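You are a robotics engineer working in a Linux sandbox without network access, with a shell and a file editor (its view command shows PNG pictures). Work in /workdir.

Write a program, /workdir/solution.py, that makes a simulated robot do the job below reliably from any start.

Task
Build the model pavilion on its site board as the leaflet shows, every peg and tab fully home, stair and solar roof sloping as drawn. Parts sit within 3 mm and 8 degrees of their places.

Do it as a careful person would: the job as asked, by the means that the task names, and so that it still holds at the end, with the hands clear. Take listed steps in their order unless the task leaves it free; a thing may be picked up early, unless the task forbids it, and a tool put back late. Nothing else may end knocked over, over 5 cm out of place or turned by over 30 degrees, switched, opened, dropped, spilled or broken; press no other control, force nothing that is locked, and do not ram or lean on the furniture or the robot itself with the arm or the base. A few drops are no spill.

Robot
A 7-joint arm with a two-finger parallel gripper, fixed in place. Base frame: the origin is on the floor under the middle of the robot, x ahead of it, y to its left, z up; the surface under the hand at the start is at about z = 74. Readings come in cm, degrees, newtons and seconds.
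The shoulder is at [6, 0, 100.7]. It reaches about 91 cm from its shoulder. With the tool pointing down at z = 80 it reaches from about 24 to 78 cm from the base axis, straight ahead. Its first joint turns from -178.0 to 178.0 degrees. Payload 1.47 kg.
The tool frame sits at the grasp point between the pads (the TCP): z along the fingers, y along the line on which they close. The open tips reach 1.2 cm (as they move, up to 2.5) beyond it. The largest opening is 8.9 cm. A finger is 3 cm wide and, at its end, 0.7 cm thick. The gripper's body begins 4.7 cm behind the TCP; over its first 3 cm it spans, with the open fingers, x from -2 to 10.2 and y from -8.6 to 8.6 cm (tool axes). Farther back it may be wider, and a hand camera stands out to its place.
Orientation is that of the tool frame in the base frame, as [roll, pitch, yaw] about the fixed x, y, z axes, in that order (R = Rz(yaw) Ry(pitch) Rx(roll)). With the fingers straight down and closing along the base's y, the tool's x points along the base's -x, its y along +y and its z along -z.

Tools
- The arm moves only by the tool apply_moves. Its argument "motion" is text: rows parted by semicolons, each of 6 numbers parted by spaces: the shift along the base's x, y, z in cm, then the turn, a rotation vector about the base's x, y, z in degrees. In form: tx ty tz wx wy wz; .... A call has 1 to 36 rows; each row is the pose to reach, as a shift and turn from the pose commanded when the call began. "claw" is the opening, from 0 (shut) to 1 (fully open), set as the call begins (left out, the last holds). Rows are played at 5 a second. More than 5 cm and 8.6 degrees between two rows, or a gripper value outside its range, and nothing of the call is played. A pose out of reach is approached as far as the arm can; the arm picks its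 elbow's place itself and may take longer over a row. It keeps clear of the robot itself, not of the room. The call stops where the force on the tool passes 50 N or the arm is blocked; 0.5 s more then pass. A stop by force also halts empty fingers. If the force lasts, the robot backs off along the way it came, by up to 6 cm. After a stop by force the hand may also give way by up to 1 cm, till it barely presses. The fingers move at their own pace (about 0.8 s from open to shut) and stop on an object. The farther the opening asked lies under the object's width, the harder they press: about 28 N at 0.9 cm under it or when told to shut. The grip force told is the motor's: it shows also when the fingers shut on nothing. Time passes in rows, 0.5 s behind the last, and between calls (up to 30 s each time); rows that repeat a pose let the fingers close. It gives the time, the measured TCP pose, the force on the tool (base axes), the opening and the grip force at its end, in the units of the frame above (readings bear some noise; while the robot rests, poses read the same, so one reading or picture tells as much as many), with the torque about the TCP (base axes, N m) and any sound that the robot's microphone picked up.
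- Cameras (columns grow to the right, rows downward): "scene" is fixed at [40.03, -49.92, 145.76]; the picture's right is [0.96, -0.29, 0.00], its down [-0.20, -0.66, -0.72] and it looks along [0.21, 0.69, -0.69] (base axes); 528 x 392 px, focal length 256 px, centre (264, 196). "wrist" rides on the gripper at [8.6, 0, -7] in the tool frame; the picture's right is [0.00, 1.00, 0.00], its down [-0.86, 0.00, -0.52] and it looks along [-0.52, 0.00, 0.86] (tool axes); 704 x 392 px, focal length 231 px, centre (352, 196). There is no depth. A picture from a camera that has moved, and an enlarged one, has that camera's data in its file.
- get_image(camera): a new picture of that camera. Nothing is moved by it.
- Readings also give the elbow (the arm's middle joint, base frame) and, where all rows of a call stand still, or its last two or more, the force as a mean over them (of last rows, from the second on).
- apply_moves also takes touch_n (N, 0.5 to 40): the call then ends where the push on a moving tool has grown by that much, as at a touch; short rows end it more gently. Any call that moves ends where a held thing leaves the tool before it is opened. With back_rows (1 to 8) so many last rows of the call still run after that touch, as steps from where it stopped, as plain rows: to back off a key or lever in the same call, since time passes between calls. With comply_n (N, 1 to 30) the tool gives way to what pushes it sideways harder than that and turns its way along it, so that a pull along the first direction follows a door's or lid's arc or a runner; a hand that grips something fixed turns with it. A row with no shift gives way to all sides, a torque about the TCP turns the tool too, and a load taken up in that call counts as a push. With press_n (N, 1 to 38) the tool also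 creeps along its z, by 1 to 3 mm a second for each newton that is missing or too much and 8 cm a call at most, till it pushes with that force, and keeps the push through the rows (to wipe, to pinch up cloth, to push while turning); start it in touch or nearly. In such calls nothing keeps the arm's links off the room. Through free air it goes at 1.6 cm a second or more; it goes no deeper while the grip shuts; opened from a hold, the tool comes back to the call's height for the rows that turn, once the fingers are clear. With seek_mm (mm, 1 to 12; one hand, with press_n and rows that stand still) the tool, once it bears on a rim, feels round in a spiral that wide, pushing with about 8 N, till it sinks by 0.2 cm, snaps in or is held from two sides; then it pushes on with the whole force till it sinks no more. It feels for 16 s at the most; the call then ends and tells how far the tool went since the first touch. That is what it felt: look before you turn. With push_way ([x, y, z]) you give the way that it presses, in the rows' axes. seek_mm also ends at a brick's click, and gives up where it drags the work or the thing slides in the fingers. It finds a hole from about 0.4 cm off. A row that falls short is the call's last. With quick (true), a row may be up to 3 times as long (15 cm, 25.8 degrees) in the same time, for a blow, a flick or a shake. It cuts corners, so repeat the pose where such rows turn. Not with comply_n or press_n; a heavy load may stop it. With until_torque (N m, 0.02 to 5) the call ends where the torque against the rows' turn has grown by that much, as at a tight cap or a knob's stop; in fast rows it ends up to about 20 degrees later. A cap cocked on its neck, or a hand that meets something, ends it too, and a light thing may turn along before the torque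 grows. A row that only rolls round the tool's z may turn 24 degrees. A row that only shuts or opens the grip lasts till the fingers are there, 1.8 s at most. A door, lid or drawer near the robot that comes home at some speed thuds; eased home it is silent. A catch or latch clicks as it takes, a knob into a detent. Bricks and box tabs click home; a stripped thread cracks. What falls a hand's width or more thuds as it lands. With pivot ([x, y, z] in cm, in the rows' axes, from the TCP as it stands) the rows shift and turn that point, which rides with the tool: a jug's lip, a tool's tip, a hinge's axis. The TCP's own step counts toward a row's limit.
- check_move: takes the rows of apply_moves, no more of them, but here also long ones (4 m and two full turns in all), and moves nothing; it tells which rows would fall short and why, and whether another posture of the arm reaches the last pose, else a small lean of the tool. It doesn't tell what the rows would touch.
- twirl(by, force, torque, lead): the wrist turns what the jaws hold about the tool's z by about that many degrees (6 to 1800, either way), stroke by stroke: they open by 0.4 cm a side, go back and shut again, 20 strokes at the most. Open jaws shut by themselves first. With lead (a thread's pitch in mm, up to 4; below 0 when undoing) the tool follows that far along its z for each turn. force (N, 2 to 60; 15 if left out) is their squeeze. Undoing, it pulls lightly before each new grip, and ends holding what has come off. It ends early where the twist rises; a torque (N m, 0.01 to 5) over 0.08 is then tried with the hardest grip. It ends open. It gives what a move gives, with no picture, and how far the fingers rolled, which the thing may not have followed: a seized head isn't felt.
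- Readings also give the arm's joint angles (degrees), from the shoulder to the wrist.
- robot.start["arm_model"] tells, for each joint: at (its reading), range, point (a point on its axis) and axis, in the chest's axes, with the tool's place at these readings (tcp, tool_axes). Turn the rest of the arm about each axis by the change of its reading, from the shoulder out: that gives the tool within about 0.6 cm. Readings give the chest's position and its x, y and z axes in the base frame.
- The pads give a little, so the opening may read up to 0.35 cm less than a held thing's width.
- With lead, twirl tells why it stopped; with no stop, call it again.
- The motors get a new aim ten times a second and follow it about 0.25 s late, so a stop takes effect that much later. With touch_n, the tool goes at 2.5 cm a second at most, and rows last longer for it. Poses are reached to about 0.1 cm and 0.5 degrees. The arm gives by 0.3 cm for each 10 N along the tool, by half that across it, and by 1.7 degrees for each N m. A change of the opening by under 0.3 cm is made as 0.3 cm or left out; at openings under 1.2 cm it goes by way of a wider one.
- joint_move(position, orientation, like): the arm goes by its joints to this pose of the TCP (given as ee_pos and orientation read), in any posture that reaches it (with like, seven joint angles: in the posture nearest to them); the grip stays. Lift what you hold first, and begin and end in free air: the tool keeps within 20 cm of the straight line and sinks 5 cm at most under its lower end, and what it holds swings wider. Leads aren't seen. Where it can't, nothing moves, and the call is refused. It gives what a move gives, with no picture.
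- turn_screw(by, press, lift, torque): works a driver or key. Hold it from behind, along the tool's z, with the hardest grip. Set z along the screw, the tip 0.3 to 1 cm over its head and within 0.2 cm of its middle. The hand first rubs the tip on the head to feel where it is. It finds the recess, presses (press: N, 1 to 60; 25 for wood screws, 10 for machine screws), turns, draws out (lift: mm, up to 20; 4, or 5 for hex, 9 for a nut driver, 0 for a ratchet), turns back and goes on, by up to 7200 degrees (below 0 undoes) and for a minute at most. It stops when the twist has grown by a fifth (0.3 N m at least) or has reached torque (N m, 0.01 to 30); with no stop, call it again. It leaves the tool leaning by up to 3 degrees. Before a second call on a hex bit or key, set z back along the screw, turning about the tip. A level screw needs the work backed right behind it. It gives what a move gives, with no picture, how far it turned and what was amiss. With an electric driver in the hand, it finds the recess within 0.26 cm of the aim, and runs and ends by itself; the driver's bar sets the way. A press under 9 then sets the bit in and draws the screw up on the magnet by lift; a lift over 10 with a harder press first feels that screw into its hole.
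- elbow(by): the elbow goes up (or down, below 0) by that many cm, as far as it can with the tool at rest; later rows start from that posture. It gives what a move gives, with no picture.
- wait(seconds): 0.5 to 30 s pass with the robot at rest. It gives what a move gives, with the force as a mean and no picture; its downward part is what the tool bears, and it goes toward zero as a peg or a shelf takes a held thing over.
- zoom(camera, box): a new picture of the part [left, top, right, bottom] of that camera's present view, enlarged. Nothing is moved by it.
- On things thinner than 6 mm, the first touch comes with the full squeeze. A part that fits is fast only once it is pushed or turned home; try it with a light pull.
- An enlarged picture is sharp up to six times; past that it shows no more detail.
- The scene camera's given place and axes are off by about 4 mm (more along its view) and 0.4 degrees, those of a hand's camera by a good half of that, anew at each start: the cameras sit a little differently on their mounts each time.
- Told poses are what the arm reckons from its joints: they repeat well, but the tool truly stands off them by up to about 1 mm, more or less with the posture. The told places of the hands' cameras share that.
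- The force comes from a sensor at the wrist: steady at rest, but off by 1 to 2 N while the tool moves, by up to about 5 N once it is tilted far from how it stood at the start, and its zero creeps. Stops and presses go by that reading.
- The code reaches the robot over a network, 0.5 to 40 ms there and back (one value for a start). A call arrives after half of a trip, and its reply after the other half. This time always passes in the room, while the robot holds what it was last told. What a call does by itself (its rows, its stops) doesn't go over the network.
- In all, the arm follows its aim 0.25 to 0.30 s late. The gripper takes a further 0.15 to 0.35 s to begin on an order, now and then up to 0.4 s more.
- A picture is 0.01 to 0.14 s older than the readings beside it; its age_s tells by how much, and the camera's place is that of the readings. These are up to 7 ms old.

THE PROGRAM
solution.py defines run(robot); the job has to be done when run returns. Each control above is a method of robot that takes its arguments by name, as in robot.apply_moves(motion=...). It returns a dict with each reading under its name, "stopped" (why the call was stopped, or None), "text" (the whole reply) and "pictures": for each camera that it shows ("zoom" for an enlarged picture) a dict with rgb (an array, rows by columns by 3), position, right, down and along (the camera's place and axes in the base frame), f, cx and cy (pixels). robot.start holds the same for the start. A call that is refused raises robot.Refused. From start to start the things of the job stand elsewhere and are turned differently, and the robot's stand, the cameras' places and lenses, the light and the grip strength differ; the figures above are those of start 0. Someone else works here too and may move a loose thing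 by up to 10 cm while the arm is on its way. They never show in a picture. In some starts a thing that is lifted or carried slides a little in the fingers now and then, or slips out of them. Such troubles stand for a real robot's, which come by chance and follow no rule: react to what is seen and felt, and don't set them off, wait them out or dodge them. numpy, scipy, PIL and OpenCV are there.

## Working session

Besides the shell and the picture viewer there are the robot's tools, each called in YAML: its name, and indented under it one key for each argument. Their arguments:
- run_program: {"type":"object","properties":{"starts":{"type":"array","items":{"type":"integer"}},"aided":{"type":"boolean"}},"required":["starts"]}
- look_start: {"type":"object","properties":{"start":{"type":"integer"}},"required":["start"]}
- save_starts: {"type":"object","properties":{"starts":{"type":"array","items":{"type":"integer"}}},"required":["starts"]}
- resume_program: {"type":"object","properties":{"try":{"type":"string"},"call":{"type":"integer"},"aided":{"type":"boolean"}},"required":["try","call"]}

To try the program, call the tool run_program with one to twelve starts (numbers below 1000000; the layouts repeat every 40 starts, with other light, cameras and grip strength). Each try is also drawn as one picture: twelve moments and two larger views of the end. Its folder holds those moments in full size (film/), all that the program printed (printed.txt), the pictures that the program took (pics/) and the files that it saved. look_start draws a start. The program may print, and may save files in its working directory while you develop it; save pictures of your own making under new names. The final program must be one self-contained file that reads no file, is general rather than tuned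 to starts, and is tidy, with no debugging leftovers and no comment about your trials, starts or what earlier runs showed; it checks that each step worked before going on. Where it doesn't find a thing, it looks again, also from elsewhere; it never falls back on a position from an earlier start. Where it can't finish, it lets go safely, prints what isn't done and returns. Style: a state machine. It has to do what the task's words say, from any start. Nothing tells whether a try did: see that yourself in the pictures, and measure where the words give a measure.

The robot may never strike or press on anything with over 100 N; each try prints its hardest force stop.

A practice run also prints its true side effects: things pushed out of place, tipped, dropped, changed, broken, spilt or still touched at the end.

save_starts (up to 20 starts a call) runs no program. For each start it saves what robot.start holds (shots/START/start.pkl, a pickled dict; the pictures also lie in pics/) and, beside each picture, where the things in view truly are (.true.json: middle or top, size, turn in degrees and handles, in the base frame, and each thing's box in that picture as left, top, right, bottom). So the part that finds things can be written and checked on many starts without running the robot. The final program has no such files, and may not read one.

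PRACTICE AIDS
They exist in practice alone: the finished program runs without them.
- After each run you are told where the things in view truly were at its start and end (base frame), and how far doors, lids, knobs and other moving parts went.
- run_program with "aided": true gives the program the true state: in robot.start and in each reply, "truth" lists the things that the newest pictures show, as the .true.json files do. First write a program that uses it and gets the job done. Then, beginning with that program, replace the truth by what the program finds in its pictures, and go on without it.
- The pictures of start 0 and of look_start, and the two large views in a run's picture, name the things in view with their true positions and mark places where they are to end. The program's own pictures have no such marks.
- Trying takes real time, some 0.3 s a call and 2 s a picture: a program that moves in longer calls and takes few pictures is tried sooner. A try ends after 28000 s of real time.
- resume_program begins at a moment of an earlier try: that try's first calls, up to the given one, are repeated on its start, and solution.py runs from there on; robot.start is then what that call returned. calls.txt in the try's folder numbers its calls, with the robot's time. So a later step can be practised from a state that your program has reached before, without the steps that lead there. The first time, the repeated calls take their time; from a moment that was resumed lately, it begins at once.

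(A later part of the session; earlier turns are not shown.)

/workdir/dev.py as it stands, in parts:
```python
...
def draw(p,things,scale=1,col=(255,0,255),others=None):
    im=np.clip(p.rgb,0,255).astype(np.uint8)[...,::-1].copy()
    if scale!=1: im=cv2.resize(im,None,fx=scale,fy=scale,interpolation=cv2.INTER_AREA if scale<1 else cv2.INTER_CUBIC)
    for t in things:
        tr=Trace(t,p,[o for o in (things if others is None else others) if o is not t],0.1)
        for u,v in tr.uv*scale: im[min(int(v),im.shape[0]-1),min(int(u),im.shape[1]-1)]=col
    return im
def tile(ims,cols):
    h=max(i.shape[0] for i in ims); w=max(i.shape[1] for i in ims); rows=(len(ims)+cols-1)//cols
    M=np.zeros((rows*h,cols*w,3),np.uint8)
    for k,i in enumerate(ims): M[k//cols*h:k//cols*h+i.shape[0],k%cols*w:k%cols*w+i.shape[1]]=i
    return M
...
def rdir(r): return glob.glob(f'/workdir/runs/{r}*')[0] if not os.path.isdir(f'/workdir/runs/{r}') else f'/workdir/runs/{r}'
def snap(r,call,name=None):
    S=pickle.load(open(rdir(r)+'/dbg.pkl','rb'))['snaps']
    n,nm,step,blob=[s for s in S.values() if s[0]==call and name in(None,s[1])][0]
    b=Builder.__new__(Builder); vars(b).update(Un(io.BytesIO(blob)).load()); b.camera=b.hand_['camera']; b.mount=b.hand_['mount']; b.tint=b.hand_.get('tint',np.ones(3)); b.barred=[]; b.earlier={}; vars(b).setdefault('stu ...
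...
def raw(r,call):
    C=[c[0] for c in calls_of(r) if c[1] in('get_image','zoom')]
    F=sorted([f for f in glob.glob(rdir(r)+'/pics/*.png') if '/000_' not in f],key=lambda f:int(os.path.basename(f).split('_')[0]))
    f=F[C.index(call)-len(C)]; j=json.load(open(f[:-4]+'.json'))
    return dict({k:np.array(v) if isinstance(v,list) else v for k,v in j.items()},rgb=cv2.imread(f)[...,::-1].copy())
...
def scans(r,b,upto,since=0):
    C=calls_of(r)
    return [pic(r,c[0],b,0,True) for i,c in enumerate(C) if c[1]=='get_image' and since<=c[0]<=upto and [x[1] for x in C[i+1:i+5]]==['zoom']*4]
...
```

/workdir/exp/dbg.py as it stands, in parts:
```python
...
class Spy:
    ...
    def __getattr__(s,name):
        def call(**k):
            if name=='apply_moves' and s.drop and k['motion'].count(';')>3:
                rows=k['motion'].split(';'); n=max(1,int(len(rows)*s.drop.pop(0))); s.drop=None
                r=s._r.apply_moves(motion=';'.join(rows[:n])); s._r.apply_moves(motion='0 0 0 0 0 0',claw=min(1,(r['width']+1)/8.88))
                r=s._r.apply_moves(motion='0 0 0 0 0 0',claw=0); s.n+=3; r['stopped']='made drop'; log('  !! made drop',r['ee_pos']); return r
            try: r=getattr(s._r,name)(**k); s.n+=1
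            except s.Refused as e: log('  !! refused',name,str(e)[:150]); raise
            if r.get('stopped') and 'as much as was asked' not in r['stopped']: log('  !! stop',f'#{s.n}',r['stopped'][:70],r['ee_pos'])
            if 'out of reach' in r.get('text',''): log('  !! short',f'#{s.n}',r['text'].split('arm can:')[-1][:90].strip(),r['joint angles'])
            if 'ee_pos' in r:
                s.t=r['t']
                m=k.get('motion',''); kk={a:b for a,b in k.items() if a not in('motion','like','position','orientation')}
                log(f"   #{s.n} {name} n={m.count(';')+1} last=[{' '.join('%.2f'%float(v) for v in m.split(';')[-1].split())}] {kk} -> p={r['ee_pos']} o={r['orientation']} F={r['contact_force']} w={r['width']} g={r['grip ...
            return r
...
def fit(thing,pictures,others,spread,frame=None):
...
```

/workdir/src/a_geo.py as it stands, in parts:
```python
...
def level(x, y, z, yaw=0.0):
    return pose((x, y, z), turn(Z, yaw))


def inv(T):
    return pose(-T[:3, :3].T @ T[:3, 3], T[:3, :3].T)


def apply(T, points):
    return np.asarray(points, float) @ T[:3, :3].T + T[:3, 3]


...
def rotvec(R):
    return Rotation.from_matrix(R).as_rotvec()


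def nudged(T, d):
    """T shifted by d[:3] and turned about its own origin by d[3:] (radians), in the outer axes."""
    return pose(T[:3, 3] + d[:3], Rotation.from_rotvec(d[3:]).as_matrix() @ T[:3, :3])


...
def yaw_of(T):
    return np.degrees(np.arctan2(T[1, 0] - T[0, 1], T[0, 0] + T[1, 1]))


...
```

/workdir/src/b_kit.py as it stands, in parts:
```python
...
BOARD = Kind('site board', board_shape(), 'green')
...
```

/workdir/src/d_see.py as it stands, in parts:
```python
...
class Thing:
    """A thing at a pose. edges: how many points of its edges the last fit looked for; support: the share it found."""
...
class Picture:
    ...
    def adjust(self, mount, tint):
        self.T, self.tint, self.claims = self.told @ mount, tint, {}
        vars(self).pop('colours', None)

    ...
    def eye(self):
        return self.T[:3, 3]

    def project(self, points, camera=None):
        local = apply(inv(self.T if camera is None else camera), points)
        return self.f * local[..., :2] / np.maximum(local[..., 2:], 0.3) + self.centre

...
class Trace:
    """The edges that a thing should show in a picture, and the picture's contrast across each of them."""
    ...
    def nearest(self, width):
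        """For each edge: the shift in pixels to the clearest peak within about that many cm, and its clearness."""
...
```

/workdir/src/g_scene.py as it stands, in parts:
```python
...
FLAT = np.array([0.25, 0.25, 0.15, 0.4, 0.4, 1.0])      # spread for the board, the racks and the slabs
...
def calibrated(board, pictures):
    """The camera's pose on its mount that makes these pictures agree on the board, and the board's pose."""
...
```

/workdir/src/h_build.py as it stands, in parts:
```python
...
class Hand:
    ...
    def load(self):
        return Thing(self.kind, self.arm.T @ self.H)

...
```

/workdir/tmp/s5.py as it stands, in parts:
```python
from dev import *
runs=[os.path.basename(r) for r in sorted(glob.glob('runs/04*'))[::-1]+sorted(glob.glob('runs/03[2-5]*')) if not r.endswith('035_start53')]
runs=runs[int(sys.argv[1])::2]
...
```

```bash
cd /workdir && awk '/^   #/{n=substr($1,2)+0} n>=467&&n<=547' runs/044_start62/log.txt | grep -E "^   #|!!|verify|seat_in" | sed 's/  */ /g; s/\[ /[/g; s/ \]/]/g; s/apply_moves//; s/el=.*\] *STOP/STOP/; s/el=.*//' | grep -v "{} -> " | cut -c1-200 | head -50; sed -n 1,48p runs/044_start21/log.txt | grep -v "^   #" | sed 's/  */ /g' | cut -c1-200
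```

```text
 #470  n=26 last=[-0.00 0.00 -12.00 0.01 0.04 -0.01] {'touch_n': 5} -> p=[32.46, 33.67, 82.75] o=[179.7, 14.6, 114.5] F=[-0.2, 0.3, 0.5] w=2.12 g=27.9 
 #473  n=5 last=[0.92 -0.34 -0.02 -1.25 -0.25 0.16] {'touch_n': 5} -> p=[33.41, 33.36, 82.73] o=[-179.9, 15.6, 114.5] F=[-0.3, 0.5, 0.3] w=2.12 g=27.8 
 #477  n=18 last=[-0.01 0.01 -1.70 0.01 -0.06 0.03] {'touch_n': 9} -> p=[33.31, 33.4, 81.91] o=[-180.0, 16.5, 115.0] F=[-0.5, 0.4, 0.4] w=2.12 g=28.0 STOP stopped in row 9: the force on the tool chang
 #480  n=18 last=[-0.01 -0.00 -1.72 0.02 -0.04 -0.04] {'touch_n': 9} -> p=[33.42, 33.32, 82.0] o=[-179.8, 16.3, 115.3] F=[-0.3, 0.5, 0.9] w=2.12 g=27.3 STOP stopped in row 9: the force on the tool cha
 #483  n=18 last=[-0.00 0.01 -1.80 -0.10 -0.03 -0.04] {'touch_n': 9} -> p=[33.31, 33.5, 82.01] o=[-179.9, 15.6, 115.3] F=[-0.5, 0.1, 0.9] w=2.12 g=27.9 STOP stopped in row 9: the force on the tool cha
 #486  n=19 last=[-0.00 0.01 -1.81 0.04 0.01 -0.03] {'touch_n': 9} -> p=[33.25, 33.33, 81.97] o=[-179.9, 16.6, 115.3] F=[-0.5, 0.4, 0.9] w=2.12 g=27.7 STOP stopped in row 10: the force on the tool cha
 #489  n=19 last=[-0.00 0.01 -1.81 -0.04 -0.00 -0.02] {'touch_n': 9} -> p=[33.49, 33.42, 82.01] o=[-179.9, 15.9, 115.3] F=[-0.2, 0.4, 1.6] w=2.12 g=28.5 STOP stopped in row 9: the force on the tool ch
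 #492  n=5 last=[-1.04 0.60 0.00 0.00 0.00 0.00] {'touch_n': 5} -> p=[32.26, 33.95, 83.02] o=[-179.9, 15.9, 115.3] F=[-0.2, 0.5, 0.5] w=2.12 g=27.7 
 #495  n=6 last=[1.05 -0.57 -0.25 0.27 0.16 -0.72] {'touch_n': 5} -> p=[33.34, 33.4, 82.82] o=[-179.5, 15.5, 114.4] F=[-0.2, 0.5, 0.4] w=2.12 g=27.7 
 #499  n=18 last=[0.00 -0.01 -1.71 -0.04 -0.01 0.06] {'touch_n': 9} -> p=[33.31, 33.45, 81.9] o=[180.0, 16.1, 114.7] F=[-0.5, 0.5, 0.3] w=2.12 g=27.0 STOP stopped in row 9: the force on the tool chang
 #502  n=18 last=[-0.01 0.02 -1.74 -0.04 -0.05 -0.03] {'touch_n': 9} -> p=[33.45, 33.24, 82.03] o=[-179.7, 15.7, 115.2] F=[-0.6, 0.4, 1.4] w=2.12 g=27.7 STOP stopped in row 9: the force on the tool ch
 #505  n=19 last=[0.01 0.00 -1.83 0.09 0.01 -0.03] {'touch_n': 9} -> p=[33.25, 33.48, 81.97] o=[-179.6, 16.5, 115.2] F=[-0.6, -0.6, 0.7] w=2.12 g=28.2 STOP stopped in row 9: the force on the tool chan
 #508  n=19 last=[0.00 -0.00 -1.84 -0.06 -0.06 0.07] {'touch_n': 9} -> p=[33.2, 33.42, 82.03] o=[-179.7, 15.6, 114.7] F=[-0.6, 0.3, 1.0] w=2.12 g=27.7 STOP stopped in row 9: the force on the tool chan
 #511  n=19 last=[-0.00 0.02 -1.83 -0.02 0.05 -0.03] {'touch_n': 9} -> p=[33.51, 33.45, 81.99] o=[179.6, 16.0, 114.9] F=[0.0, 0.6, 1.1] w=2.12 g=28.2 STOP stopped in row 11: the force on the tool chan
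 #514  n=19 last=[0.01 0.01 -1.83 0.03 -0.06 -0.02] {'touch_n': 9} -> p=[33.26, 33.23, 82.01] o=[-179.6, 16.0, 115.1] F=[-0.2, 0.3, 1.1] w=2.12 g=28.3 STOP stopped in row 9: the force on the tool chan
 #517  n=19 last=[0.00 0.01 -1.85 0.03 -0.06 0.00] {'touch_n': 9} -> p=[33.54, 33.34, 82.0] o=[179.8, 16.1, 114.9] F=[-0.4, 0.3, 0.6] w=2.12 g=27.5 STOP stopped in row 10: the force on the tool change
 #520  n=19 last=[0.01 0.01 -1.84 0.06 -0.07 0.01] {'touch_n': 9} -> p=[33.1, 33.49, 82.03] o=[-179.4, 16.2, 115.1] F=[-0.5, 0.1, 1.7] w=2.12 g=27.7 STOP stopped in row 9: the force on the tool change
 #523  n=19 last=[-0.01 0.01 -1.85 -0.03 -0.02 0.00] {'touch_n': 9} -> p=[33.49, 33.59, 81.99] o=[179.9, 15.9, 114.9] F=[-0.2, 0.6, 0.6] w=2.12 g=28.0 STOP stopped in row 9: the force on the tool chan
 #526  n=19 last=[0.02 0.00 -1.85 -0.03 0.02 0.01] {'touch_n': 9} -> p=[33.43, 33.14, 82.0] o=[180.0, 15.9, 114.9] F=[-0.5, 0.4, 1.0] w=2.12 g=27.6 STOP stopped in row 10: the force on the tool change
 #529  n=19 last=[-0.00 0.02 -1.84 0.05 -0.01 -0.09] {'touch_n': 9} -> p=[33.27, 33.7, 81.99] o=[-179.9, 16.1, 115.3] F=[-0.1, 0.5, 0.8] w=2.12 g=27.7 STOP stopped in row 11: the force on the tool cha
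 #532  n=19 last=[0.02 0.01 -1.85 -0.01 -0.06 0.03] {'touch_n': 9} -> p=[33.28, 33.03, 82.02] o=[-179.6, 15.8, 114.9] F=[-0.4, 0.9, 0.6] w=2.12 g=28.2 STOP stopped in row 10: the force on the tool cha
 #535  n=19 last=[0.00 0.01 -1.84 0.02 0.02 0.04] {'touch_n': 9} -> p=[33.61, 33.19, 81.97] o=[179.8, 16.3, 114.7] F=[-0.4, 0.4, 0.7] w=2.12 g=27.8 STOP stopped in row 10: the force on the tool change
 #538  n=5 last=[-1.04 0.60 0.00 0.00 0.00 0.00] {'touch_n': 5} -> p=[32.32, 33.94, 83.09] o=[-179.8, 15.9, 115.3] F=[-0.4, 0.3, 0.2] w=2.12 g=27.9 
 #541  n=6 last=[1.05 -0.60 -0.30 0.22 -0.01 -0.24] {'touch_n': 5} -> p=[33.37, 33.38, 82.82] o=[-179.8, 15.9, 115.2] F=[-0.4, 0.7, 0.2] w=2.12 g=27.9 
 #545  n=18 last=[-0.00 -0.00 -1.70 0.04 -0.09 0.03] {'touch_n': 9} -> p=[33.33, 33.36, 81.47] o=[-179.9, 15.6, 114.7] F=[-0.6, 0.4, 0.9] w=2.12 g=27.7 STOP stopped in row 14: the force on the tool ch
 #546  n=1 last=[0.00 0.00 0.00 0.00 0.00 0.00] {'claw': 0.3828828828828828} -> p=[33.34, 33.36, 81.47] o=[-179.9, 15.6, 114.7] F=[-0.4, 0.4, 0.3] w=3.4 g=0.0 
[survey] step 0 call 0 t=0 real=0
 find site board: 0.00 0.5s
 find site board: 1.36 [38.08 -9.54 74.84] yaw -91 tilt 1 sup 0.83 0.5s
 !! refused joint_move it found no way there; nothing moved
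 fit[survey] #57 site board: d=[-0.23 0.2 -0.57] r=[-0.41 0.18 0.32] sup=0.54 n=4462 at [39.4 -6.87 75.18] tilt 0.8
[calibrate] step 0 call 57 t=31 real=41
 tint [1.02 0.99 0.99] mount [-0.09 -0.03 -0.21] [0.02 0.19 0.53] board [39.33 -7.06 75.45] -91.89544954254517
[take_stock] step 0 call 85 t=55 real=65
 find rack of walls and columns: 1.32 [39.3 19.15 76.83] yaw -86 tilt 0 sup 0.64 23.6s
 find rack of screens and end walls: 1.25 [ 38.69 -37.48 76.6 ] yaw -87 tilt 0 sup 0.63 12.1s
 !! gone[find_parts] #85 lift core [39.33 -7.07 77.37]
 fit[at] #85 upper floor: d=[ 0. -0. -0.] r=[0.02 0. 0.02] sup=0.52 n=3979 at [62.65 19.55 73.82] tilt 1.1
 fit[confirm] #85 upper floor: d=[-0. 0. 0.] r=[ 0. 0. -0.] sup=0.52 n=3979 at [62.65 19.55 73.82] tilt 1.1
 find upper floor: 0.65 [62.68 19.59 76.31] yaw 170 tilt 1 sup 0.52 51.9s
 fit[at] #85 roof: d=[ 0. -0. -0.] r=[ 0. -0. 0.] sup=0.60 n=3875 at [ 56.94 -21.64 73.47] tilt 0.7
 fit[confirm] #85 roof: d=[ 0. -0. -0.] r=[ 0. -0. 0.] sup=0.60 n=3875 at [ 56.94 -21.64 73.47] tilt 0.7
 find roof: 1.23 [ 56.95 -21.65 74.37] yaw 100 tilt 1 sup 0.60 69.6s
 fit[at] #85 dome: d=[ 0. -0. -0.] r=[-0.06 -0.06 -0.69] sup=0.60 n=869 at [ 49.31 -52.58 74.19] tilt 0.9
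 fit[confirm] #85 dome: d=[-0. 0. 0.] r=[-0.02 0.08 -0.06] sup=0.60 n=871 at [ 49.31 -52.58 74.19] tilt 1.0
 find dome: 1.18 [ 49.32 -52.58 75.09] yaw 2 tilt 1 sup 0.60 4.3s
 fit[at] #85 stair: d=[0.01 0.06 0.04] r=[ 0.21 -0.18 0.68] sup=0.48 n=2405 at [ 37.14 -53.57 74.42] tilt 0.8
 fit[confirm] #85 stair: d=[0.01 0.08 0.05] r=[ 0.33 -0.28 0.91] sup=0.48 n=2399 at [ 37.14 -53.56 74.43] tilt 0.7
 find stair: 0.16 [ 37.15 -53.53 76.65] yaw -56 tilt 1 sup 0.48 8.5s
```

```bash
cd /workdir && cat > tmp/t1.py <<'E'
from dev import *
r=sys.argv[1]
ims=[raw(r,int(c))['rgb'][...,::-1] for c in sys.argv[2:]]
cv2.imwrite('tmp/a.png',tile(ims,2))
E
PYTHONPATH=$PYTHONPATH:. python3 tmp/t1.py 044_start62 474 475 496 497 542 543
```

```text
(no output)
```

View /workdir/tmp/a.png

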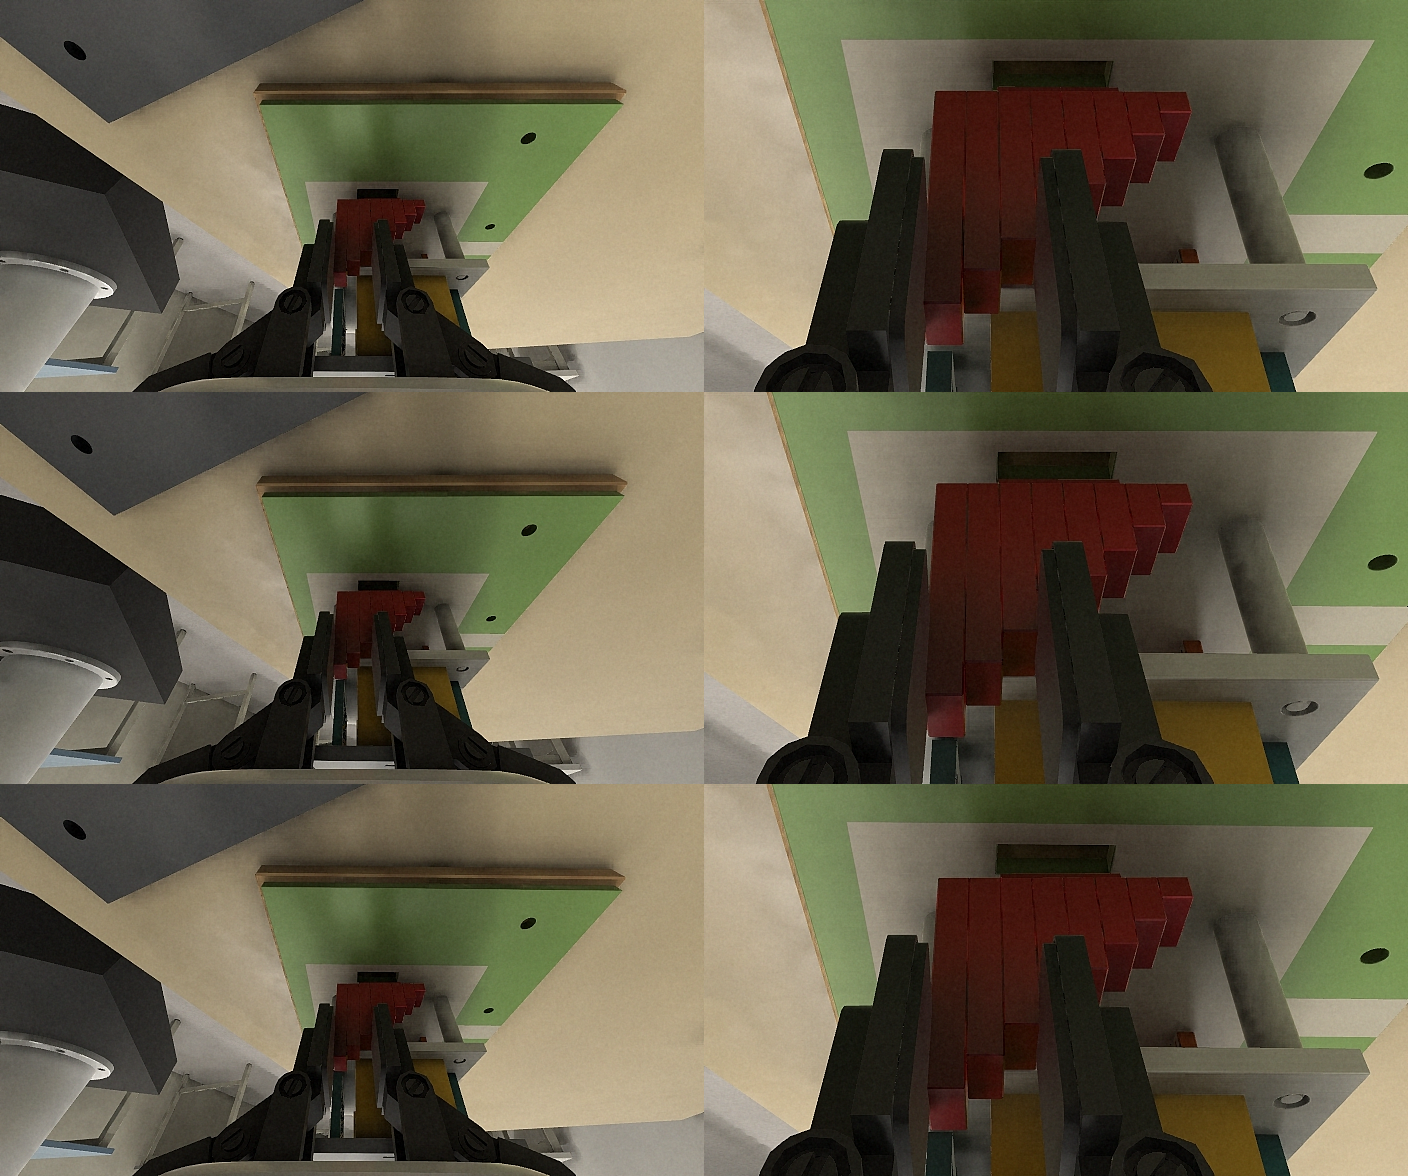

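```bash
cd /workdir && grep -h "  tint\|  mount" runs/04[0-4]*/log.txt runs/03[2-5]*/log.txt | sed 's/.*mount//; s/  */ /g; s/\[ /[/g' | cut -c1-80; sed -n 1,40p runs/044_start21/log.txt | grep "^   #" | sed 's/  */ /g' | cut -c1-190; cat > tmp/t4.py <<'E'
from dev import *
r='044_start21'
b=snap(r,57,'calibrate'); b2=snap(r,85,'take_stock'); P=scans(r,b,85)
print(len(P))
P=P[2:]
bd=b.scene.board
for p in P:
    f=fit(bd,[p],[],FLAT*2); print(p.eye,'sup %.2f n %.0f'%(f.support,f.edges),f.T[:3,3],np.degrees(rotvec(f.T[:3,:3]@level(0,0,0,92)[:3,:3])))
for i in range(3):
    mount,T=calibrated(bd,P); bd=Thing(BOARD,T)
    for p in P: p.adjust(mount,b.tint)
    print(mount[:3,3],np.degrees(rotvec(mount[:3,:3])),T[:3,3],yaw_of(T),'sup %.2f'%fit(bd,P,[],FLAT*0.01).support)
cv2.imwrite('tmp/a.png',tile([draw(p,[bd],0.37) for p in P],3))
E
PYTHONPATH=$PYTHONPATH:. python3 tmp/t4.py
```

```text
 [0.06 -0.02 0.13] [-0.12 0.07 -0.27] board [50.64 33.8 75.84] -52.5948227120291
 [0.05 -0.17 0.24] [-0.2 -0.23 0.01] board [48.63 39.49 75.89] -45.3620234517210
 [0.07 0.15 -0.26] [0.16 -0.08 0.24] board [35.22 31.53 75.81] 132.7644747309858
 [-0.22 0.17 -0.2 ] [-0.15 -0.22 0.13] board [34.1 31.43 75.81] -30.545250762623
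 [-0.34 0.01 -0.05] [-0.09 -0.03 0.16] board [45.07 -5.48 75.77] -91.17014481984
 [0.05 -0.2 -0.55] [-0.1 0.01 0.17] board [45.19 9.06 75.83] -82.99784738929026
 [-0.21 0.13 -0.24] [0.13 0. 0.13] board [42.96 29.3 75.79] -45.303157958923485
 [-0. 0.06 0.09] [0.13 -0.01 0.02] board [51.99 29.95 75.85] -139.97335958354623
 [0.16 0.06 0.24] [-0.06 -0.25 0.05] board [29.52 32.96 75.87] 118.7834198597656
 [0.02 -0.14 -0.08] [0.04 -0.07 0.05] board [41.17 37.85 75.73] 46.1308591012183
 [0.02 0.27 -0.14] [0.11 0.36 0.03] board [34.73 -11.61 75.78] 16.67901473078767
 [-0.01 0.19 0.23] [-0.04 -0.1 0.02] board [52.32 38.98 75.81] -48.1396719212123
 [-0.09 -0.03 -0.21] [0.02 0.19 0.53] board [39.33 -7.06 75.45] -91.895449542545
 [-0.02 -0.26 -0.36] [-0.02 -0.05 0.07] board [44.87 -8.01 75.79] -93.0575311429
 [-0.04 -0.02 0.02] [-0. -0.19 -0.02] board [40.53 24.75 75.81] 114.643972535445
 [-0.03 0.02 0.11] [-0.12 0.04 -0.21] board [44.81 -8.02 75.81] -93.016039882199
 [-0.3 0.25 0.45] [-0.05 -0.04 -0.16] board [50.74 33.85 75.98] -52.410371339338
 [0.14 -0.05 0.02] [0.05 0.12 0.04] board [42.63 -2.25 75.8 ] 0.871450955787595
 [-0.12 -0.08 0.01] [0.02 -0.05 0.09] board [45.14 -5.42 75.78] -91.115532800261
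 [-0.1 0.13 -0.07] [-0.06 0.09 -0.11] board [41.09 37.8 75.81] 46.11552683517662
 [0.23 -0.19 0.04] [0.03 0.1 0.21] board [48.45 39.44 75.86] -45.25427130342875
 [-0.07 0.08 -0.08] [0.02 0.01 0.04] board [36.15 3.97 75.79] -2.788871489463719
 [0.16 -0.1 -0.15] [-0.15 0.26 -0.12] board [49.71 3.5 75.83] 3.219016104615542
 [-0.17 0.24 -0.02] [0.04 -0.01 -0.14] board [35.18 31.49 75.79] 132.73754803921
 [-0.05 -0.21 0.07] [-0.02 -0.07 -0.07] board [52.31 39.03 75.83] -48.1660162873
 [0.17 -0.08 -0.16] [-0.09 0.15 0.13] board [53.63 35.5 75.78] -48.820852043361
 [0. 0.1 0.02] [0.22 0.23 -0.02] board [33.96 31.34 75.76] -30.477793220027497
 [-0.02 -0.04 -0.51] [-0.22 -0.03 -0.06] board [43.79 -6.9 75.78] 91.29980976921
 [0.06 -0.1 -0.57] [-0.01 -0.07 -0.01] board [48.5 -12.49 75.82] -89.93929213020
 [0.1 0.47 -0.01] [0.13 -0.1 0.01] board [49.01 -0.85 75.78] -82.8853950957752
 [0.01 0.01 0.31] [0.04 0.09 -0.01] board [36.55 36.12 75.83] -45.02426362495877
 #1 apply_moves n=3 last=[0.00 0.00 10.74 0.00 0.00 0.00] {'claw': 0.0} -> p=[46.18, -0.33, 110.06] o=[180.0, 0.1, -179.6] F=[-0.1, 0.0, -0.1] w=0.0 g=16.3 el=119.71 q=[82, 56, -124, 106, 46
 #2 joint_move n=1 last=[] {} -> p=[56.45, -0.3, 110.74] o=[-180.0, -27.9, -0.2] F=[-0.1, -0.1, 0.0] w=0.0 g=22.1 el=130.31 q=[0, -16, 0, 121, 0, 47, 0] 
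 #3 apply_moves n=2 last=[0.02 -0.06 -0.02 -0.00 -0.10 -0.20] {'claw': 0.0} -> p=[56.46, -0.33, 110.73] o=[-179.9, -27.9, -0.4] F=[0.1, 0.0, 0.0] w=0.0 g=21.4 el=130.3 q=[0, -16, 0, 121, 0, 
 #9 joint_move n=1 last=[] {} -> p=[44.81, 32.22, 110.71] o=[-180.0, -28.1, 39.4] F=[0.2, 0.1, -0.1] w=0.0 g=21.7 el=130.31 q=[39, -16, 1, 121, 0, 47, 0] 
 #10 apply_moves n=2 last=[0.08 -0.05 0.01 -0.06 0.08 0.20] {'claw': 0.0} -> p=[44.94, 32.15, 110.71] o=[180.0, -28.1, 39.8] F=[0.1, 0.1, 0.0] w=0.0 g=21.5 el=130.3 q=[39, -16, 1, 121, 0, 47
 #16 joint_move n=1 last=[] {} -> p=[54.4, -14.25, 110.72] o=[-180.0, -27.9, -16.3] F=[-0.2, 0.1, -0.1] w=0.0 g=21.7 el=130.31 q=[-16, -16, -1, 121, 0, 47, 0] 
 #17 apply_moves n=2 last=[-0.02 -0.13 0.00 -0.03 -0.10 -0.24] {'claw': 0.0} -> p=[54.35, -14.55, 110.73] o=[180.0, -27.9, -16.9] F=[0.1, 0.1, 0.0] w=0.0 g=22.0 el=130.31 q=[-16, -16, -1, 12
 #23 joint_move n=1 last=[] {} -> p=[53.03, 18.28, 110.69] o=[-179.9, -28.0, 21.2] F=[0.0, 0.2, -0.1] w=0.0 g=22.4 el=130.3 q=[20, -16, 1, 121, 0, 47, 0] 
 #24 apply_moves n=2 last=[-0.06 0.18 0.03 -0.08 -0.03 0.21] {'claw': 0.0} -> p=[52.87, 18.61, 110.79] o=[-179.9, -28.0, 21.8] F=[0.0, 0.1, -0.1] w=0.0 g=21.9 el=130.3 q=[21, -16, 1, 121, 0,
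 #30 joint_move n=1 last=[] {} -> p=[33.07, 17.96, 110.7] o=[179.9, -28.3, 33.6] F=[0.0, -0.1, 0.3] w=0.0 g=21.5 el=122.3 q=[33, -54, 1, 146, 1, 60, -1] 
 #31 apply_moves n=2 last=[0.02 -0.06 0.02 -0.09 0.30 -0.09] {'claw': 0.0} -> p=[33.11, 17.84, 110.75] o=[-179.6, -27.8, 33.4] F=[0.1, 0.1, -0.1] w=0.0 g=22.2 el=122.5 q=[33, -53, 0, 145, 1,
 #37 joint_move n=1 last=[] {} -> p=[35.17, -8.71, 110.73] o=[180.0, -28.0, -16.5] F=[0.1, 0.0, -0.1] w=0.0 g=21.5 el=120.8 q=[-16, -58, 0, 147, 0, 63, 0] 
 #38 apply_moves n=2 last=[0.04 0.02 -0.01 0.00 0.00 -0.04] {'claw': 0.0} -> p=[35.2, -8.66, 110.74] o=[179.8, -28.0, -16.4] F=[0.1, 0.1, -0.2] w=0.0 g=21.5 el=120.8 q=[-16, -58, 0, 147, 0, 
 #44 apply_moves n=9 last=[-16.29 -21.12 -0.00 0.03 -0.02 -50.01] {'claw': 0.0} -> p=[18.89, -29.8, 110.7] o=[-179.8, -28.0, -66.7] F=[-0.2, -0.2, 0.0] w=0.0 g=21.6 el=118.41 q=[-20, -62, -2
 #45 apply_moves n=2 last=[0.01 -0.00 0.00 -0.01 0.03 0.01] {} -> p=[18.96, -29.79, 110.68] o=[-179.9, -27.9, -66.7] F=[0.0, 0.0, -0.3] w=0.0 g=21.8 el=118.51 q=[-20, -62, -26, 143, -38, 73,
 #51 joint_move n=1 last=[] {} -> p=[35.26, -41.18, 110.74] o=[-180.0, -27.8, -54.8] F=[-0.2, 0.0, 0.0] w=0.0 g=22.0 el=130.3 q=[-53, -16, -2, 120, -1, 47, 1] 
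 #52 apply_moves n=2 last=[0.01 0.05 -0.02 -0.16 -0.12 0.26] {'claw': 0.0} -> p=[35.25, -41.06, 110.73] o=[180.0, -27.9, -54.3] F=[-0.1, 0.1, 0.0] w=0.0 g=21.7 el=130.3 q=[-53, -16, -2, 121,
 #58 apply_moves n=20 last=[2.34 31.46 -18.53 35.19 -0.26 -69.75] {'claw': 0.0} -> p=[37.57, -9.61, 92.14] o=[-179.8, 4.5, -126.2] F=[-0.1, 0.0, -0.3] w=0.0 g=21.6 el=128.58 q=[-49, -29, 28,
 #59 apply_moves n=2 last=[0.01 -0.01 -1.02 0.10 -0.03 -0.03] {} -> p=[37.61, -9.54, 91.12] o=[-180.0, 5.0, -126.1] F=[0.1, 0.2, 0.2] w=0.0 g=21.8 el=128.8 q=[-48, -28, 28, 150, 21, 56, 91] 
 #65 apply_moves n=12 last=[1.20 -1.97 -0.15 7.29 -0.81 59.87] {'claw': 0.0} -> p=[38.82, -11.62, 90.95] o=[-179.9, 12.0, -66.1] F=[0.0, 0.2, 0.0] w=0.0 g=21.8 el=130.39 q=[-42, -13, 17, 139
 #66 apply_moves n=2 last=[-0.00 0.00 -0.00 -0.01 0.02 -0.04] {} -> p=[38.83, -11.61, 90.98] o=[-179.9, 11.9, -66.2] F=[0.0, 0.2, 0.0] w=0.0 g=22.0 el=130.4 q=[-42, -13, 17, 139, 13, 64, 34]
 #72 apply_moves n=27 last=[1.08 3.58 0.00 -0.01 0.03 99.98] {'claw': 0.0} -> p=[39.92, -7.97, 91.04] o=[-179.8, 12.0, 33.7] F=[-0.1, 0.1, -0.1] w=0.0 g=21.9 el=130.41 q=[-29, -13, 20, 139, 
 #73 apply_moves n=2 last=[-0.00 -0.01 -0.01 -0.03 -0.02 -0.00] {} -> p=[39.92, -7.98, 91.04] o=[-179.8, 12.0, 33.6] F=[-0.1, -0.1, -0.1] w=0.0 g=21.7 el=130.41 q=[-29, -13, 20, 139, -4, 63,
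 #79 apply_moves n=12 last=[-2.05 -0.96 0.16 6.55 -3.29 59.94] {'claw': 0.0} -> p=[37.88, -9.01, 91.14] o=[179.8, 5.0, 93.9] F=[0.1, 0.2, 0.0] w=0.0 g=21.8 el=129.49 q=[-21, -25, 8, 151, -2,
 #80 apply_moves n=2 last=[-0.00 0.01 0.00 -0.00 0.04 -0.05] {} -> p=[37.89, -9.01, 91.16] o=[179.8, 5.1, 93.8] F=[0.0, 0.1, -0.1] w=0.0 g=21.5 el=129.49 q=[-21, -25, 8, 151, -2, 52, -106] 
12
[ 58.5  -15.82 120.98] sup 0.96 n 381 [39.272 -7.187 75.177] [ 0.188 -0.047  0.597]
[ 56.89  20.17 121.03] sup 0.99 n 491 [39.501 -7.429 75.016] [ 0.212 -0.1    0.571]
[ 36.77  20.12 120.97] sup 0.99 n 1025 [39.552 -7.168 74.987] [0.24  0.463 0.727]
[ 39.34  -9.9  121.01] sup 1.00 n 932 [39.413 -6.919 75.187] [ 0.552 -0.118  0.754]
[ 20.69 -33.76 120.92] sup 0.99 n 1034 [39.23  -6.496 75.354] [0.605 0.186 0.943]
[ 37.79 -44.58 120.97] sup 1.00 n 460 [39.225 -6.897 75.427] [ 0.542 -0.102  0.55 ]
[ 32.27 -16.99  97.41] sup 0.98 n 763 [39.416 -6.958 75.393] [ 0.43  -0.103  0.331]
[ 42.83 -20.64  96.09] sup 0.98 n 768 [39.28  -6.884 75.418] [ 0.69  -0.176  0.319]
[48.19 -2.62 96.18] sup 0.98 n 730 [39.136 -7.147 75.312] [0.947 0.443 0.299]
[37.28  0.08 97.43] sup 0.97 n 722 [39.259 -7.154 75.291] [0.724 0.615 0.384]
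[-0.084 -0.031 -0.2  ] [0.024 0.185 0.529] [39.331 -7.062 75.445] -91.89850025279694 sup 0.68
[-0.076 -0.003 -0.212] [0.063 0.166 0.524] [39.333 -7.063 75.465] -91.90933323324496 sup 0.69
[-0.076  0.    -0.214] [0.066 0.165 0.522] [39.333 -7.063 75.468] -91.90996962916454 sup 0.69
```

View /workdir/tmp/a.png

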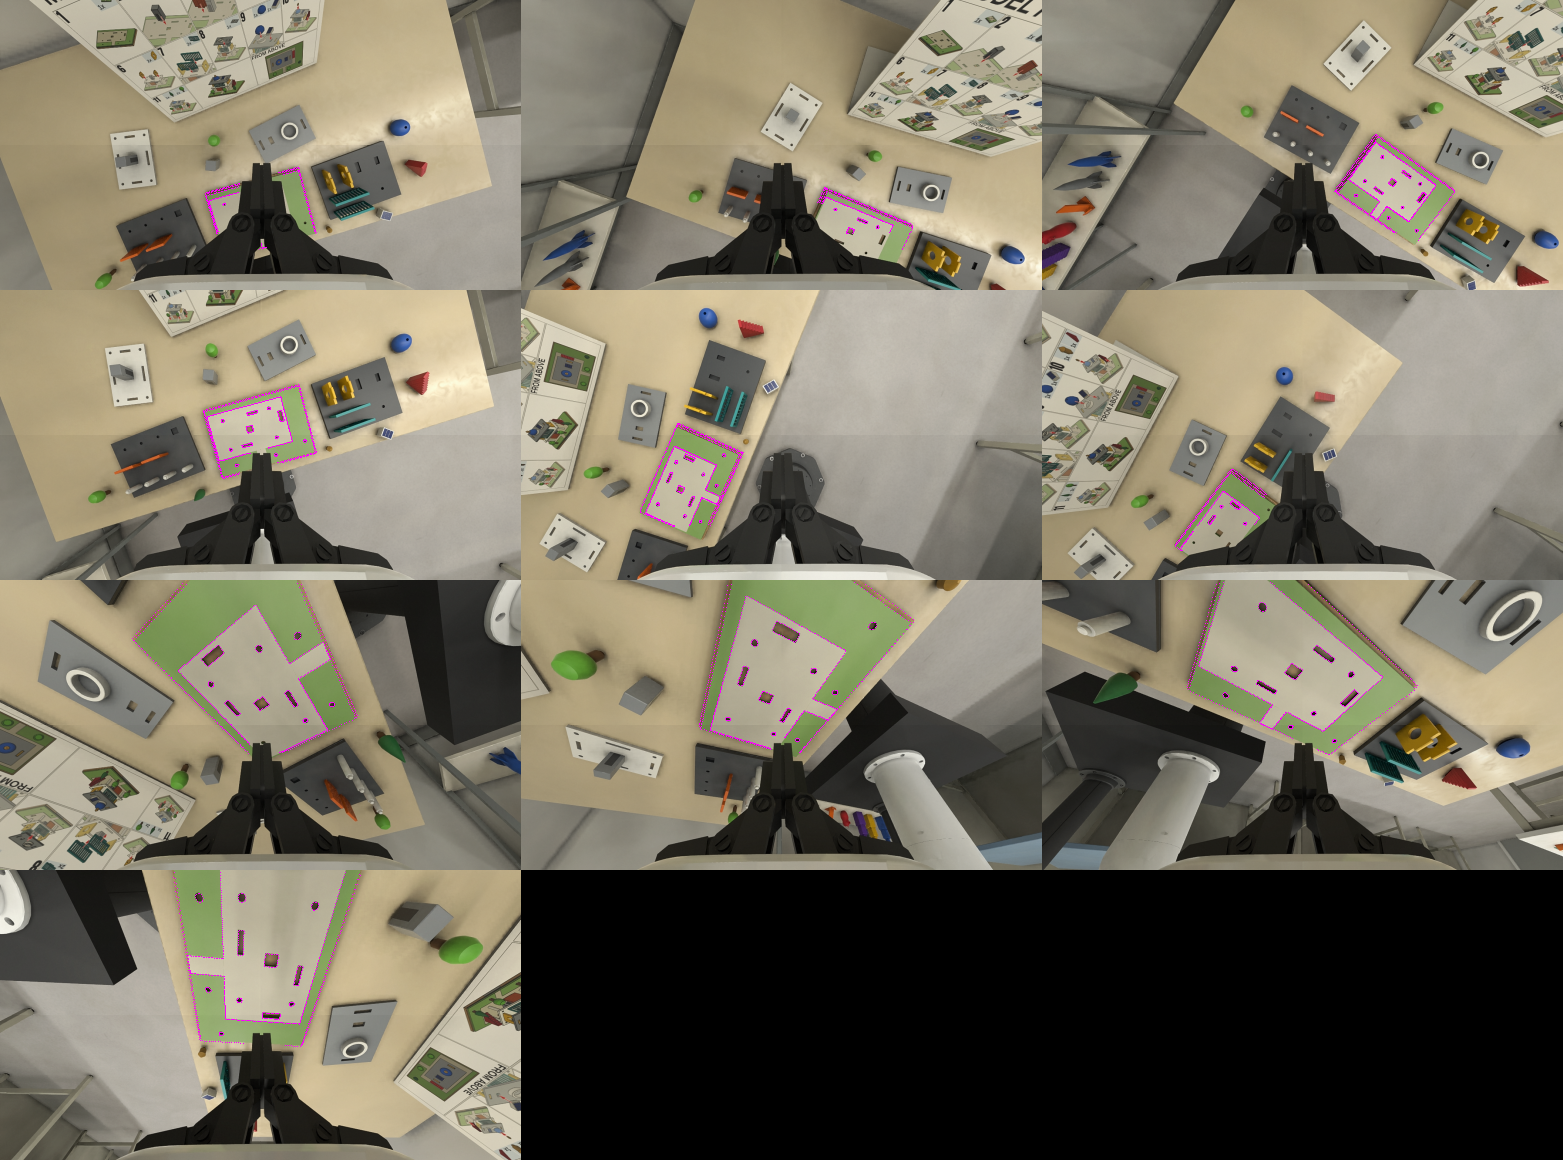

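```bash
cd /workdir && cat > tmp/t5.py <<'E'
from dev import *
def joint(board,P,free_tilt=False,free_f=False):
    # per picture: edge points and their measured pixel positions
    obs=[]
    for p in P:
        f=fit(board,[p],[],FLAT*2); f=fit(f,[p],[],FLAT*2)
        if f.support<0.45 or f.edges<300: continue
        t=Trace(f,p,[],0.12); shift,clear=t.nearest(0.04)
        k=(clear>0.3)&(np.abs(shift)<1.5*t.tolerance)
        obs.append((p,apply(inv(f.T),t.points[k]),t.uv[k]+t.across[k]*shift[k,None],t.across[k],np.sqrt(t.trust[k])/t.tolerance))
    def errors(x,split=False):
        mount,T=nudged(np.eye(4),x[:6]),nudged(board.T,x[6:12])
        rows=[x[:6]/np.repeat([0.3,0.005],3),T[2,:2]/(0.1 if free_tilt else 0.0005),[x[12]/(0.1 if free_f else 1e-5)]]
        for p,pts,uv,ac,w in obs:
            q=p.centre+(p.project(apply(T,pts),p.told@mount)-p.centre)*(1+x[12])
            rows.append(((q-uv)*ac).sum(1)*w*0.15)
        return rows[3:] if split else np.concatenate(rows)
    x=least_squares(errors,np.zeros(13)).x
    T=nudged(board.T,x[6:12])
    print('  joint tilt',free_tilt,'f',free_f,x[:3],np.degrees(x[3:6]),T[:3,3],np.degrees(T[2,:2]),'f %.4f'%x[12],'rms',np.array([np.sqrt(np.mean(r**2))/0.15 for r in errors(x,True)]).round(1))
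    return nudged(np.eye(4),x[:6]),T
for r in sys.argv[1:]:
    S=pickle.load(open(rdir(r)+'/dbg.pkl','rb'))['snaps']
    ca=[s for s in S.values() if s[1]=='calibrate'][0][0]; ts=[s for s in S.values() if s[1]=='take_stock'][0][0]
    b=snap(r,ca,'calibrate'); P=scans(r,b,ts)[-11:]; bd=b.scene.board
    print(r,bd.T[:3,3],np.degrees(bd.T[2,:2]))
    mount,T=calibrated(bd,P)
    def sup(mount,T):
        for p in P: p.adjust(mount,b.tint)
        s=fit(Thing(BOARD,T),P,[],FLAT*0.01).support
        for p in P: p.adjust(np.eye(4),b.tint)
        return s
    print('  old',mount[:3,3],np.degrees(rotvec(mount[:3,:3])),T[:3,3],'sup %.2f'%sup(mount,T))
    print('     sup %.2f'%sup(*joint(bd,P)))
    print('     sup %.2f'%sup(*joint(bd,P,True)))
    joint(bd,P,False,True)
E
PYTHONPATH=$PYTHONPATH:. python3 tmp/t5.py 044_start21 044_start23 044_start62 032_start42
```

```text
044_start21 [39.397 -6.873 75.178] [0.604 0.452]
  old [-0.07  -0.043 -0.172] [0.056 0.144 0.571] [39.336 -7.069 75.411] sup 0.65
  joint tilt False f False [-0.139  0.322 -0.391] [0.37  0.276 0.617] [39.323 -7.033 75.774] [-0.037 -0.015] f 0.0000 rms [1.4 1.3 0.8 0.9 0.9 1.4 1.5 0.9 0.5 0.9 1.3]
     sup 0.75
  joint tilt True f False [-0.136  0.326 -0.395] [0.381 0.271 0.611] [39.332 -7.043 75.782] [-0.461 -0.319] f 0.0000 rms [1.1 1.3 0.7 0.7 0.9 1.5 1.4 0.6 0.5 0.9 1.1]
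     sup 0.78
  joint tilt False f True [-0.141  0.171 -0.425] [0.187 0.279 0.62 ] [39.319 -7.034 75.653] [-0.039 -0.016] f 0.0050 rms [1.4 1.3 0.7 0.9 1.  1.3 1.5 0.9 0.6 0.8 1.2]
044_start23 [44.615 -8.033 75.789] [-0.124 -0.273]
  old [-0.024 -0.256 -0.361] [-0.014 -0.052  0.069] [44.871 -8.015 75.784] sup 0.96
  joint tilt False f False [-0.004 -0.256 -0.356] [ 0.004 -0.087  0.036] [44.88  -8.014 75.783] [0.004 0.002] f 0.0000 rms [0.5 0.5 0.5 0.3 0.5 0.5 0.4 0.5 0.5 0.5 0.3]
     sup 0.96
  joint tilt True f False [-0.004 -0.256 -0.356] [ 0.004 -0.086  0.036] [44.879 -8.013 75.782] [0.037 0.044] f 0.0000 rms [0.5 0.5 0.5 0.3 0.5 0.5 0.3 0.4 0.5 0.5 0.3]
     sup 0.96
  joint tilt False f True [-0.003 -0.293 -0.415] [-0.055 -0.088  0.037] [44.878 -8.014 75.754] [0.003 0.001] f 0.0030 rms [0.5 0.5 0.4 0.3 0.4 0.5 0.4 0.4 0.4 0.4 0.3]
044_start62 [40.648 24.556 75.804] [-0.344 -0.17 ]
  old [-0.039 -0.019  0.024] [-0.004 -0.195 -0.025] [40.529 24.754 75.807] sup 0.96
  joint tilt False f False [-0.001 -0.036  0.038] [-0.025 -0.262 -0.076] [40.532 24.759 75.798] [ 0.003 -0.004] f 0.0000 rms [0.2 0.3 0.3 0.3 0.4 0.3 0.3 0.4 0.3 0.4 0.4]
     sup 0.97
  joint tilt True f False [-0.001 -0.036  0.038] [-0.024 -0.262 -0.075] [40.531 24.758 75.794] [ 0.023 -0.073] f 0.0000 rms [0.2 0.3 0.3 0.3 0.4 0.3 0.3 0.4 0.3 0.4 0.4]
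     sup 0.97
  joint tilt False f True [-0.001 -0.053  0.01 ] [-0.05  -0.262 -0.077] [40.531 24.759 75.782] [ 0.002 -0.004] f 0.0014 rms [0.3 0.3 0.3 0.3 0.3 0.3 0.3 0.4 0.3 0.4 0.4]
032_start42 [51.243 33.822 76.21 ] [0.038 0.324]
  old [-0.297  0.251  0.45 ] [-0.054 -0.037 -0.163] [50.744 33.847 75.98 ] sup 0.91
  joint tilt False f False [-0.345  0.307  0.436] [ 0.02   0.036 -0.124] [50.741 33.843 76.018] [0.019 0.004] f 0.0000 rms [0.3 0.5 0.5 0.6 0.4 0.4 0.7 0.5 0.6 0.4 0.6]
     sup 0.94
  joint tilt True f False [-0.346  0.308  0.437] [ 0.022  0.038 -0.123] [50.738 33.845 76.015] [0.156 0.049] f 0.0000 rms [0.3 0.5 0.5 0.6 0.4 0.4 0.7 0.5 0.5 0.3 0.5]
     sup 0.95
  joint tilt False f True [-0.345  0.304  0.427] [ 0.017  0.036 -0.124] [50.74  33.843 76.013] [0.019 0.003] f 0.0004 rms [0.3 0.5 0.5 0.6 0.4 0.4 0.7 0.5 0.6 0.4 0.6]
```

```bash
cd /workdir && cat > tmp/t6.py <<'E'
from dev import *
def observe(board,P):
    obs=[]
    for p in P:
        f=fit(fit(board,[p],[],FLAT*2),[p],[],FLAT)
        if f.support<0.45 or f.edges<300: continue
        t=Trace(f,p,[],0.12); shift,clear=t.nearest(0.04)
        k=(clear>0.3)&(np.abs(shift)<1.5*t.tolerance)
        obs.append((p,apply(inv(f.T),t.points[k]),t.uv[k]+t.across[k]*shift[k,None],t.across[k],np.sqrt(t.trust[k])/t.tolerance))
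    return obs
def joint(board,obs,wt,sp,sr):
    def errors(x):
        mount,T=nudged(np.eye(4),x[:6]),nudged(board.T,x[6:12])
        rows=[x[:6]/np.repeat([0.3,0.005],3),T[2,:2]/0.0005]
        for i,(p,pts,uv,ac,w) in enumerate(obs):
            C=p.told
            if sp:
                e=x[12+6*i:18+6*i]; C=nudged(C,e); rows.append(e/np.repeat([sp,sr],3))
            rows.append(((p.project(apply(T,pts),C@mount)-uv)*ac).sum(1)*w*wt)
        return np.concatenate(rows)
    x=least_squares(errors,np.zeros(12+(6*len(obs) if sp else 0))).x
    return nudged(np.eye(4),x[:6]),nudged(board.T,x[6:12])
runs=[os.path.basename(r) for r in sorted(glob.glob('runs/04[0-24]*'))[::-1]+sorted(glob.glob('runs/03[2-5]*')) if not r.endswith('035_start53')]
for r in runs[int(sys.argv[1])::2]:
    S=pickle.load(open(rdir(r)+'/dbg.pkl','rb'))['snaps']
    ca=[s for s in S.values() if s[1]=='calibrate'][0][0]; ts=[s for s in S.values() if s[1]=='take_stock'][0][0]
    b=snap(r,ca,'calibrate'); P=scans(r,b,ts)[-11:]; bd=b.scene.board
    def sup(mount,T):
        for p in P: p.adjust(mount,b.tint)
        s=fit(Thing(BOARD,T),P,[],FLAT*0.01).support
        for p in P: p.adjust(np.eye(4),b.tint)
        return ' | %5.2f %.2f'%(T[2,3]-75.8,s)
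    obs=observe(bd,P)
    print('%-14s'%r,sup(*calibrated(bd,P)),sup(*joint(bd,obs,0.15,0,0)),sup(*joint(bd,obs,0.5,0.04,0.001)),sup(*joint(bd,obs,0.2,0.04,0.001)),flush=True)
E
(OMP_NUM_THREADS=1 OPENBLAS_NUM_THREADS=1 PYTHONPATH=$PYTHONPATH:. python3 tmp/t6.py 0 > tmp/s3a.txt 2>&1 &
OMP_NUM_THREADS=1 OPENBLAS_NUM_THREADS=1 PYTHONPATH=$PYTHONPATH:. python3 tmp/t6.py 1 > tmp/s3b.txt 2>&1; wait); cat tmp/s3a.txt tmp/s3b.txt; cat tmp/s3a.txt tmp/s3b.txt | awk '{for(i=0;i<4;i++){z[i]+=$(3+3*i)^2; s[i]+=$(4+3*i)}} END{for(i=0;i<4;i++) printf "%.3f %.3f | ", sqrt(z[i]/NR), s[i]/NR}'
```

```text
044_start63     |  0.01 0.96  |  0.02 0.96  |  0.01 0.96  |  0.02 0.96
044_start23     | -0.02 0.96  | -0.02 0.96  | -0.02 0.96  | -0.02 0.96
042_start85     |  0.01 0.93  | -0.01 0.93  |  0.01 0.93  |  0.00 0.93
042_start175    | -0.07 0.98  | -0.08 0.98  | -0.07 0.98  | -0.07 0.98
041_start99     |  0.05 0.98  |  0.06 0.98  |  0.03 0.98  |  0.04 0.98
041_start217    |  0.03 0.91  | -0.03 0.92  |  0.03 0.91  |  0.00 0.91
040_start88     |  0.00 0.96  |  0.00 0.97  |  0.04 0.96  |  0.02 0.96
040_start80     |  0.09 0.96  |  0.07 0.96  |  0.06 0.95  |  0.08 0.96
032_start42     |  0.18 0.91  |  0.22 0.94  |  0.14 0.89  |  0.18 0.91
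032_start51     | -0.02 0.97  |  0.01 0.97  | -0.04 0.97  | -0.02 0.97
033_start40     |  0.06 0.95  |  0.05 0.95  |  0.03 0.95  |  0.04 0.95
033_start43     |  0.03 0.97  |  0.04 0.97  |  0.05 0.97  |  0.04 0.97
034_start45     |  0.03 0.95  |  0.02 0.96  |  0.01 0.96  |  0.02 0.96
034_start48     | -0.04 0.97  | -0.02 0.97  | -0.04 0.97  | -0.04 0.97
035_start50     |  0.02 0.96  |  0.02 0.96  |  0.01 0.96  |  0.01 0.96
035_start54     |  0.03 0.96  |  0.00 0.96  |  0.03 0.96  |  0.03 0.96
044_start62     |  0.01 0.96  | -0.00 0.97  |  0.01 0.96  |  0.02 0.96
044_start21     | -0.39 0.65  | -0.03 0.75  | -0.46 0.52  | -0.34 0.63
042_start56     | -0.02 0.93  | -0.15 0.96  | -0.00 0.94  | -0.06 0.95
042_start138    |  0.07 0.91  |  0.05 0.92  |  0.04 0.92  |  0.04 0.92
041_start53     | -0.01 0.96  |  0.01 0.96  | -0.02 0.96  | -0.01 0.96
041_start171    | -0.03 0.96  | -0.00 0.97  | -0.03 0.96  | -0.02 0.96
040_start84     |  0.01 0.91  |  0.01 0.92  | -0.01 0.91  | -0.02 0.91
040_start162    |  0.04 0.98  |  0.05 0.98  |  0.02 0.97  |  0.04 0.98
032_start47     |  0.00 0.95  | -0.00 0.96  | -0.02 0.95  | -0.01 0.96
032_start55     |  0.01 0.90  |  0.07 0.94  | -0.01 0.89  |  0.02 0.90
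033_start41     | -0.00 0.90  | -0.01 0.92  |  0.05 0.87  |  0.03 0.89
033_start44     | -0.01 0.94  |  0.02 0.96  | -0.02 0.94  | -0.01 0.95
034_start46     | -0.02 0.97  | -0.02 0.97  | -0.02 0.97  | -0.02 0.97
034_start49     | -0.02 0.95  |  0.01 0.96  | -0.03 0.95  | -0.02 0.96
035_start52     | -0.01 0.96  |  0.02 0.97  | -0.02 0.96  | -0.02 0.96
0.084 0.939 | 0.058 0.950 | 0.092 0.933 | 0.076 0.940 | 
```

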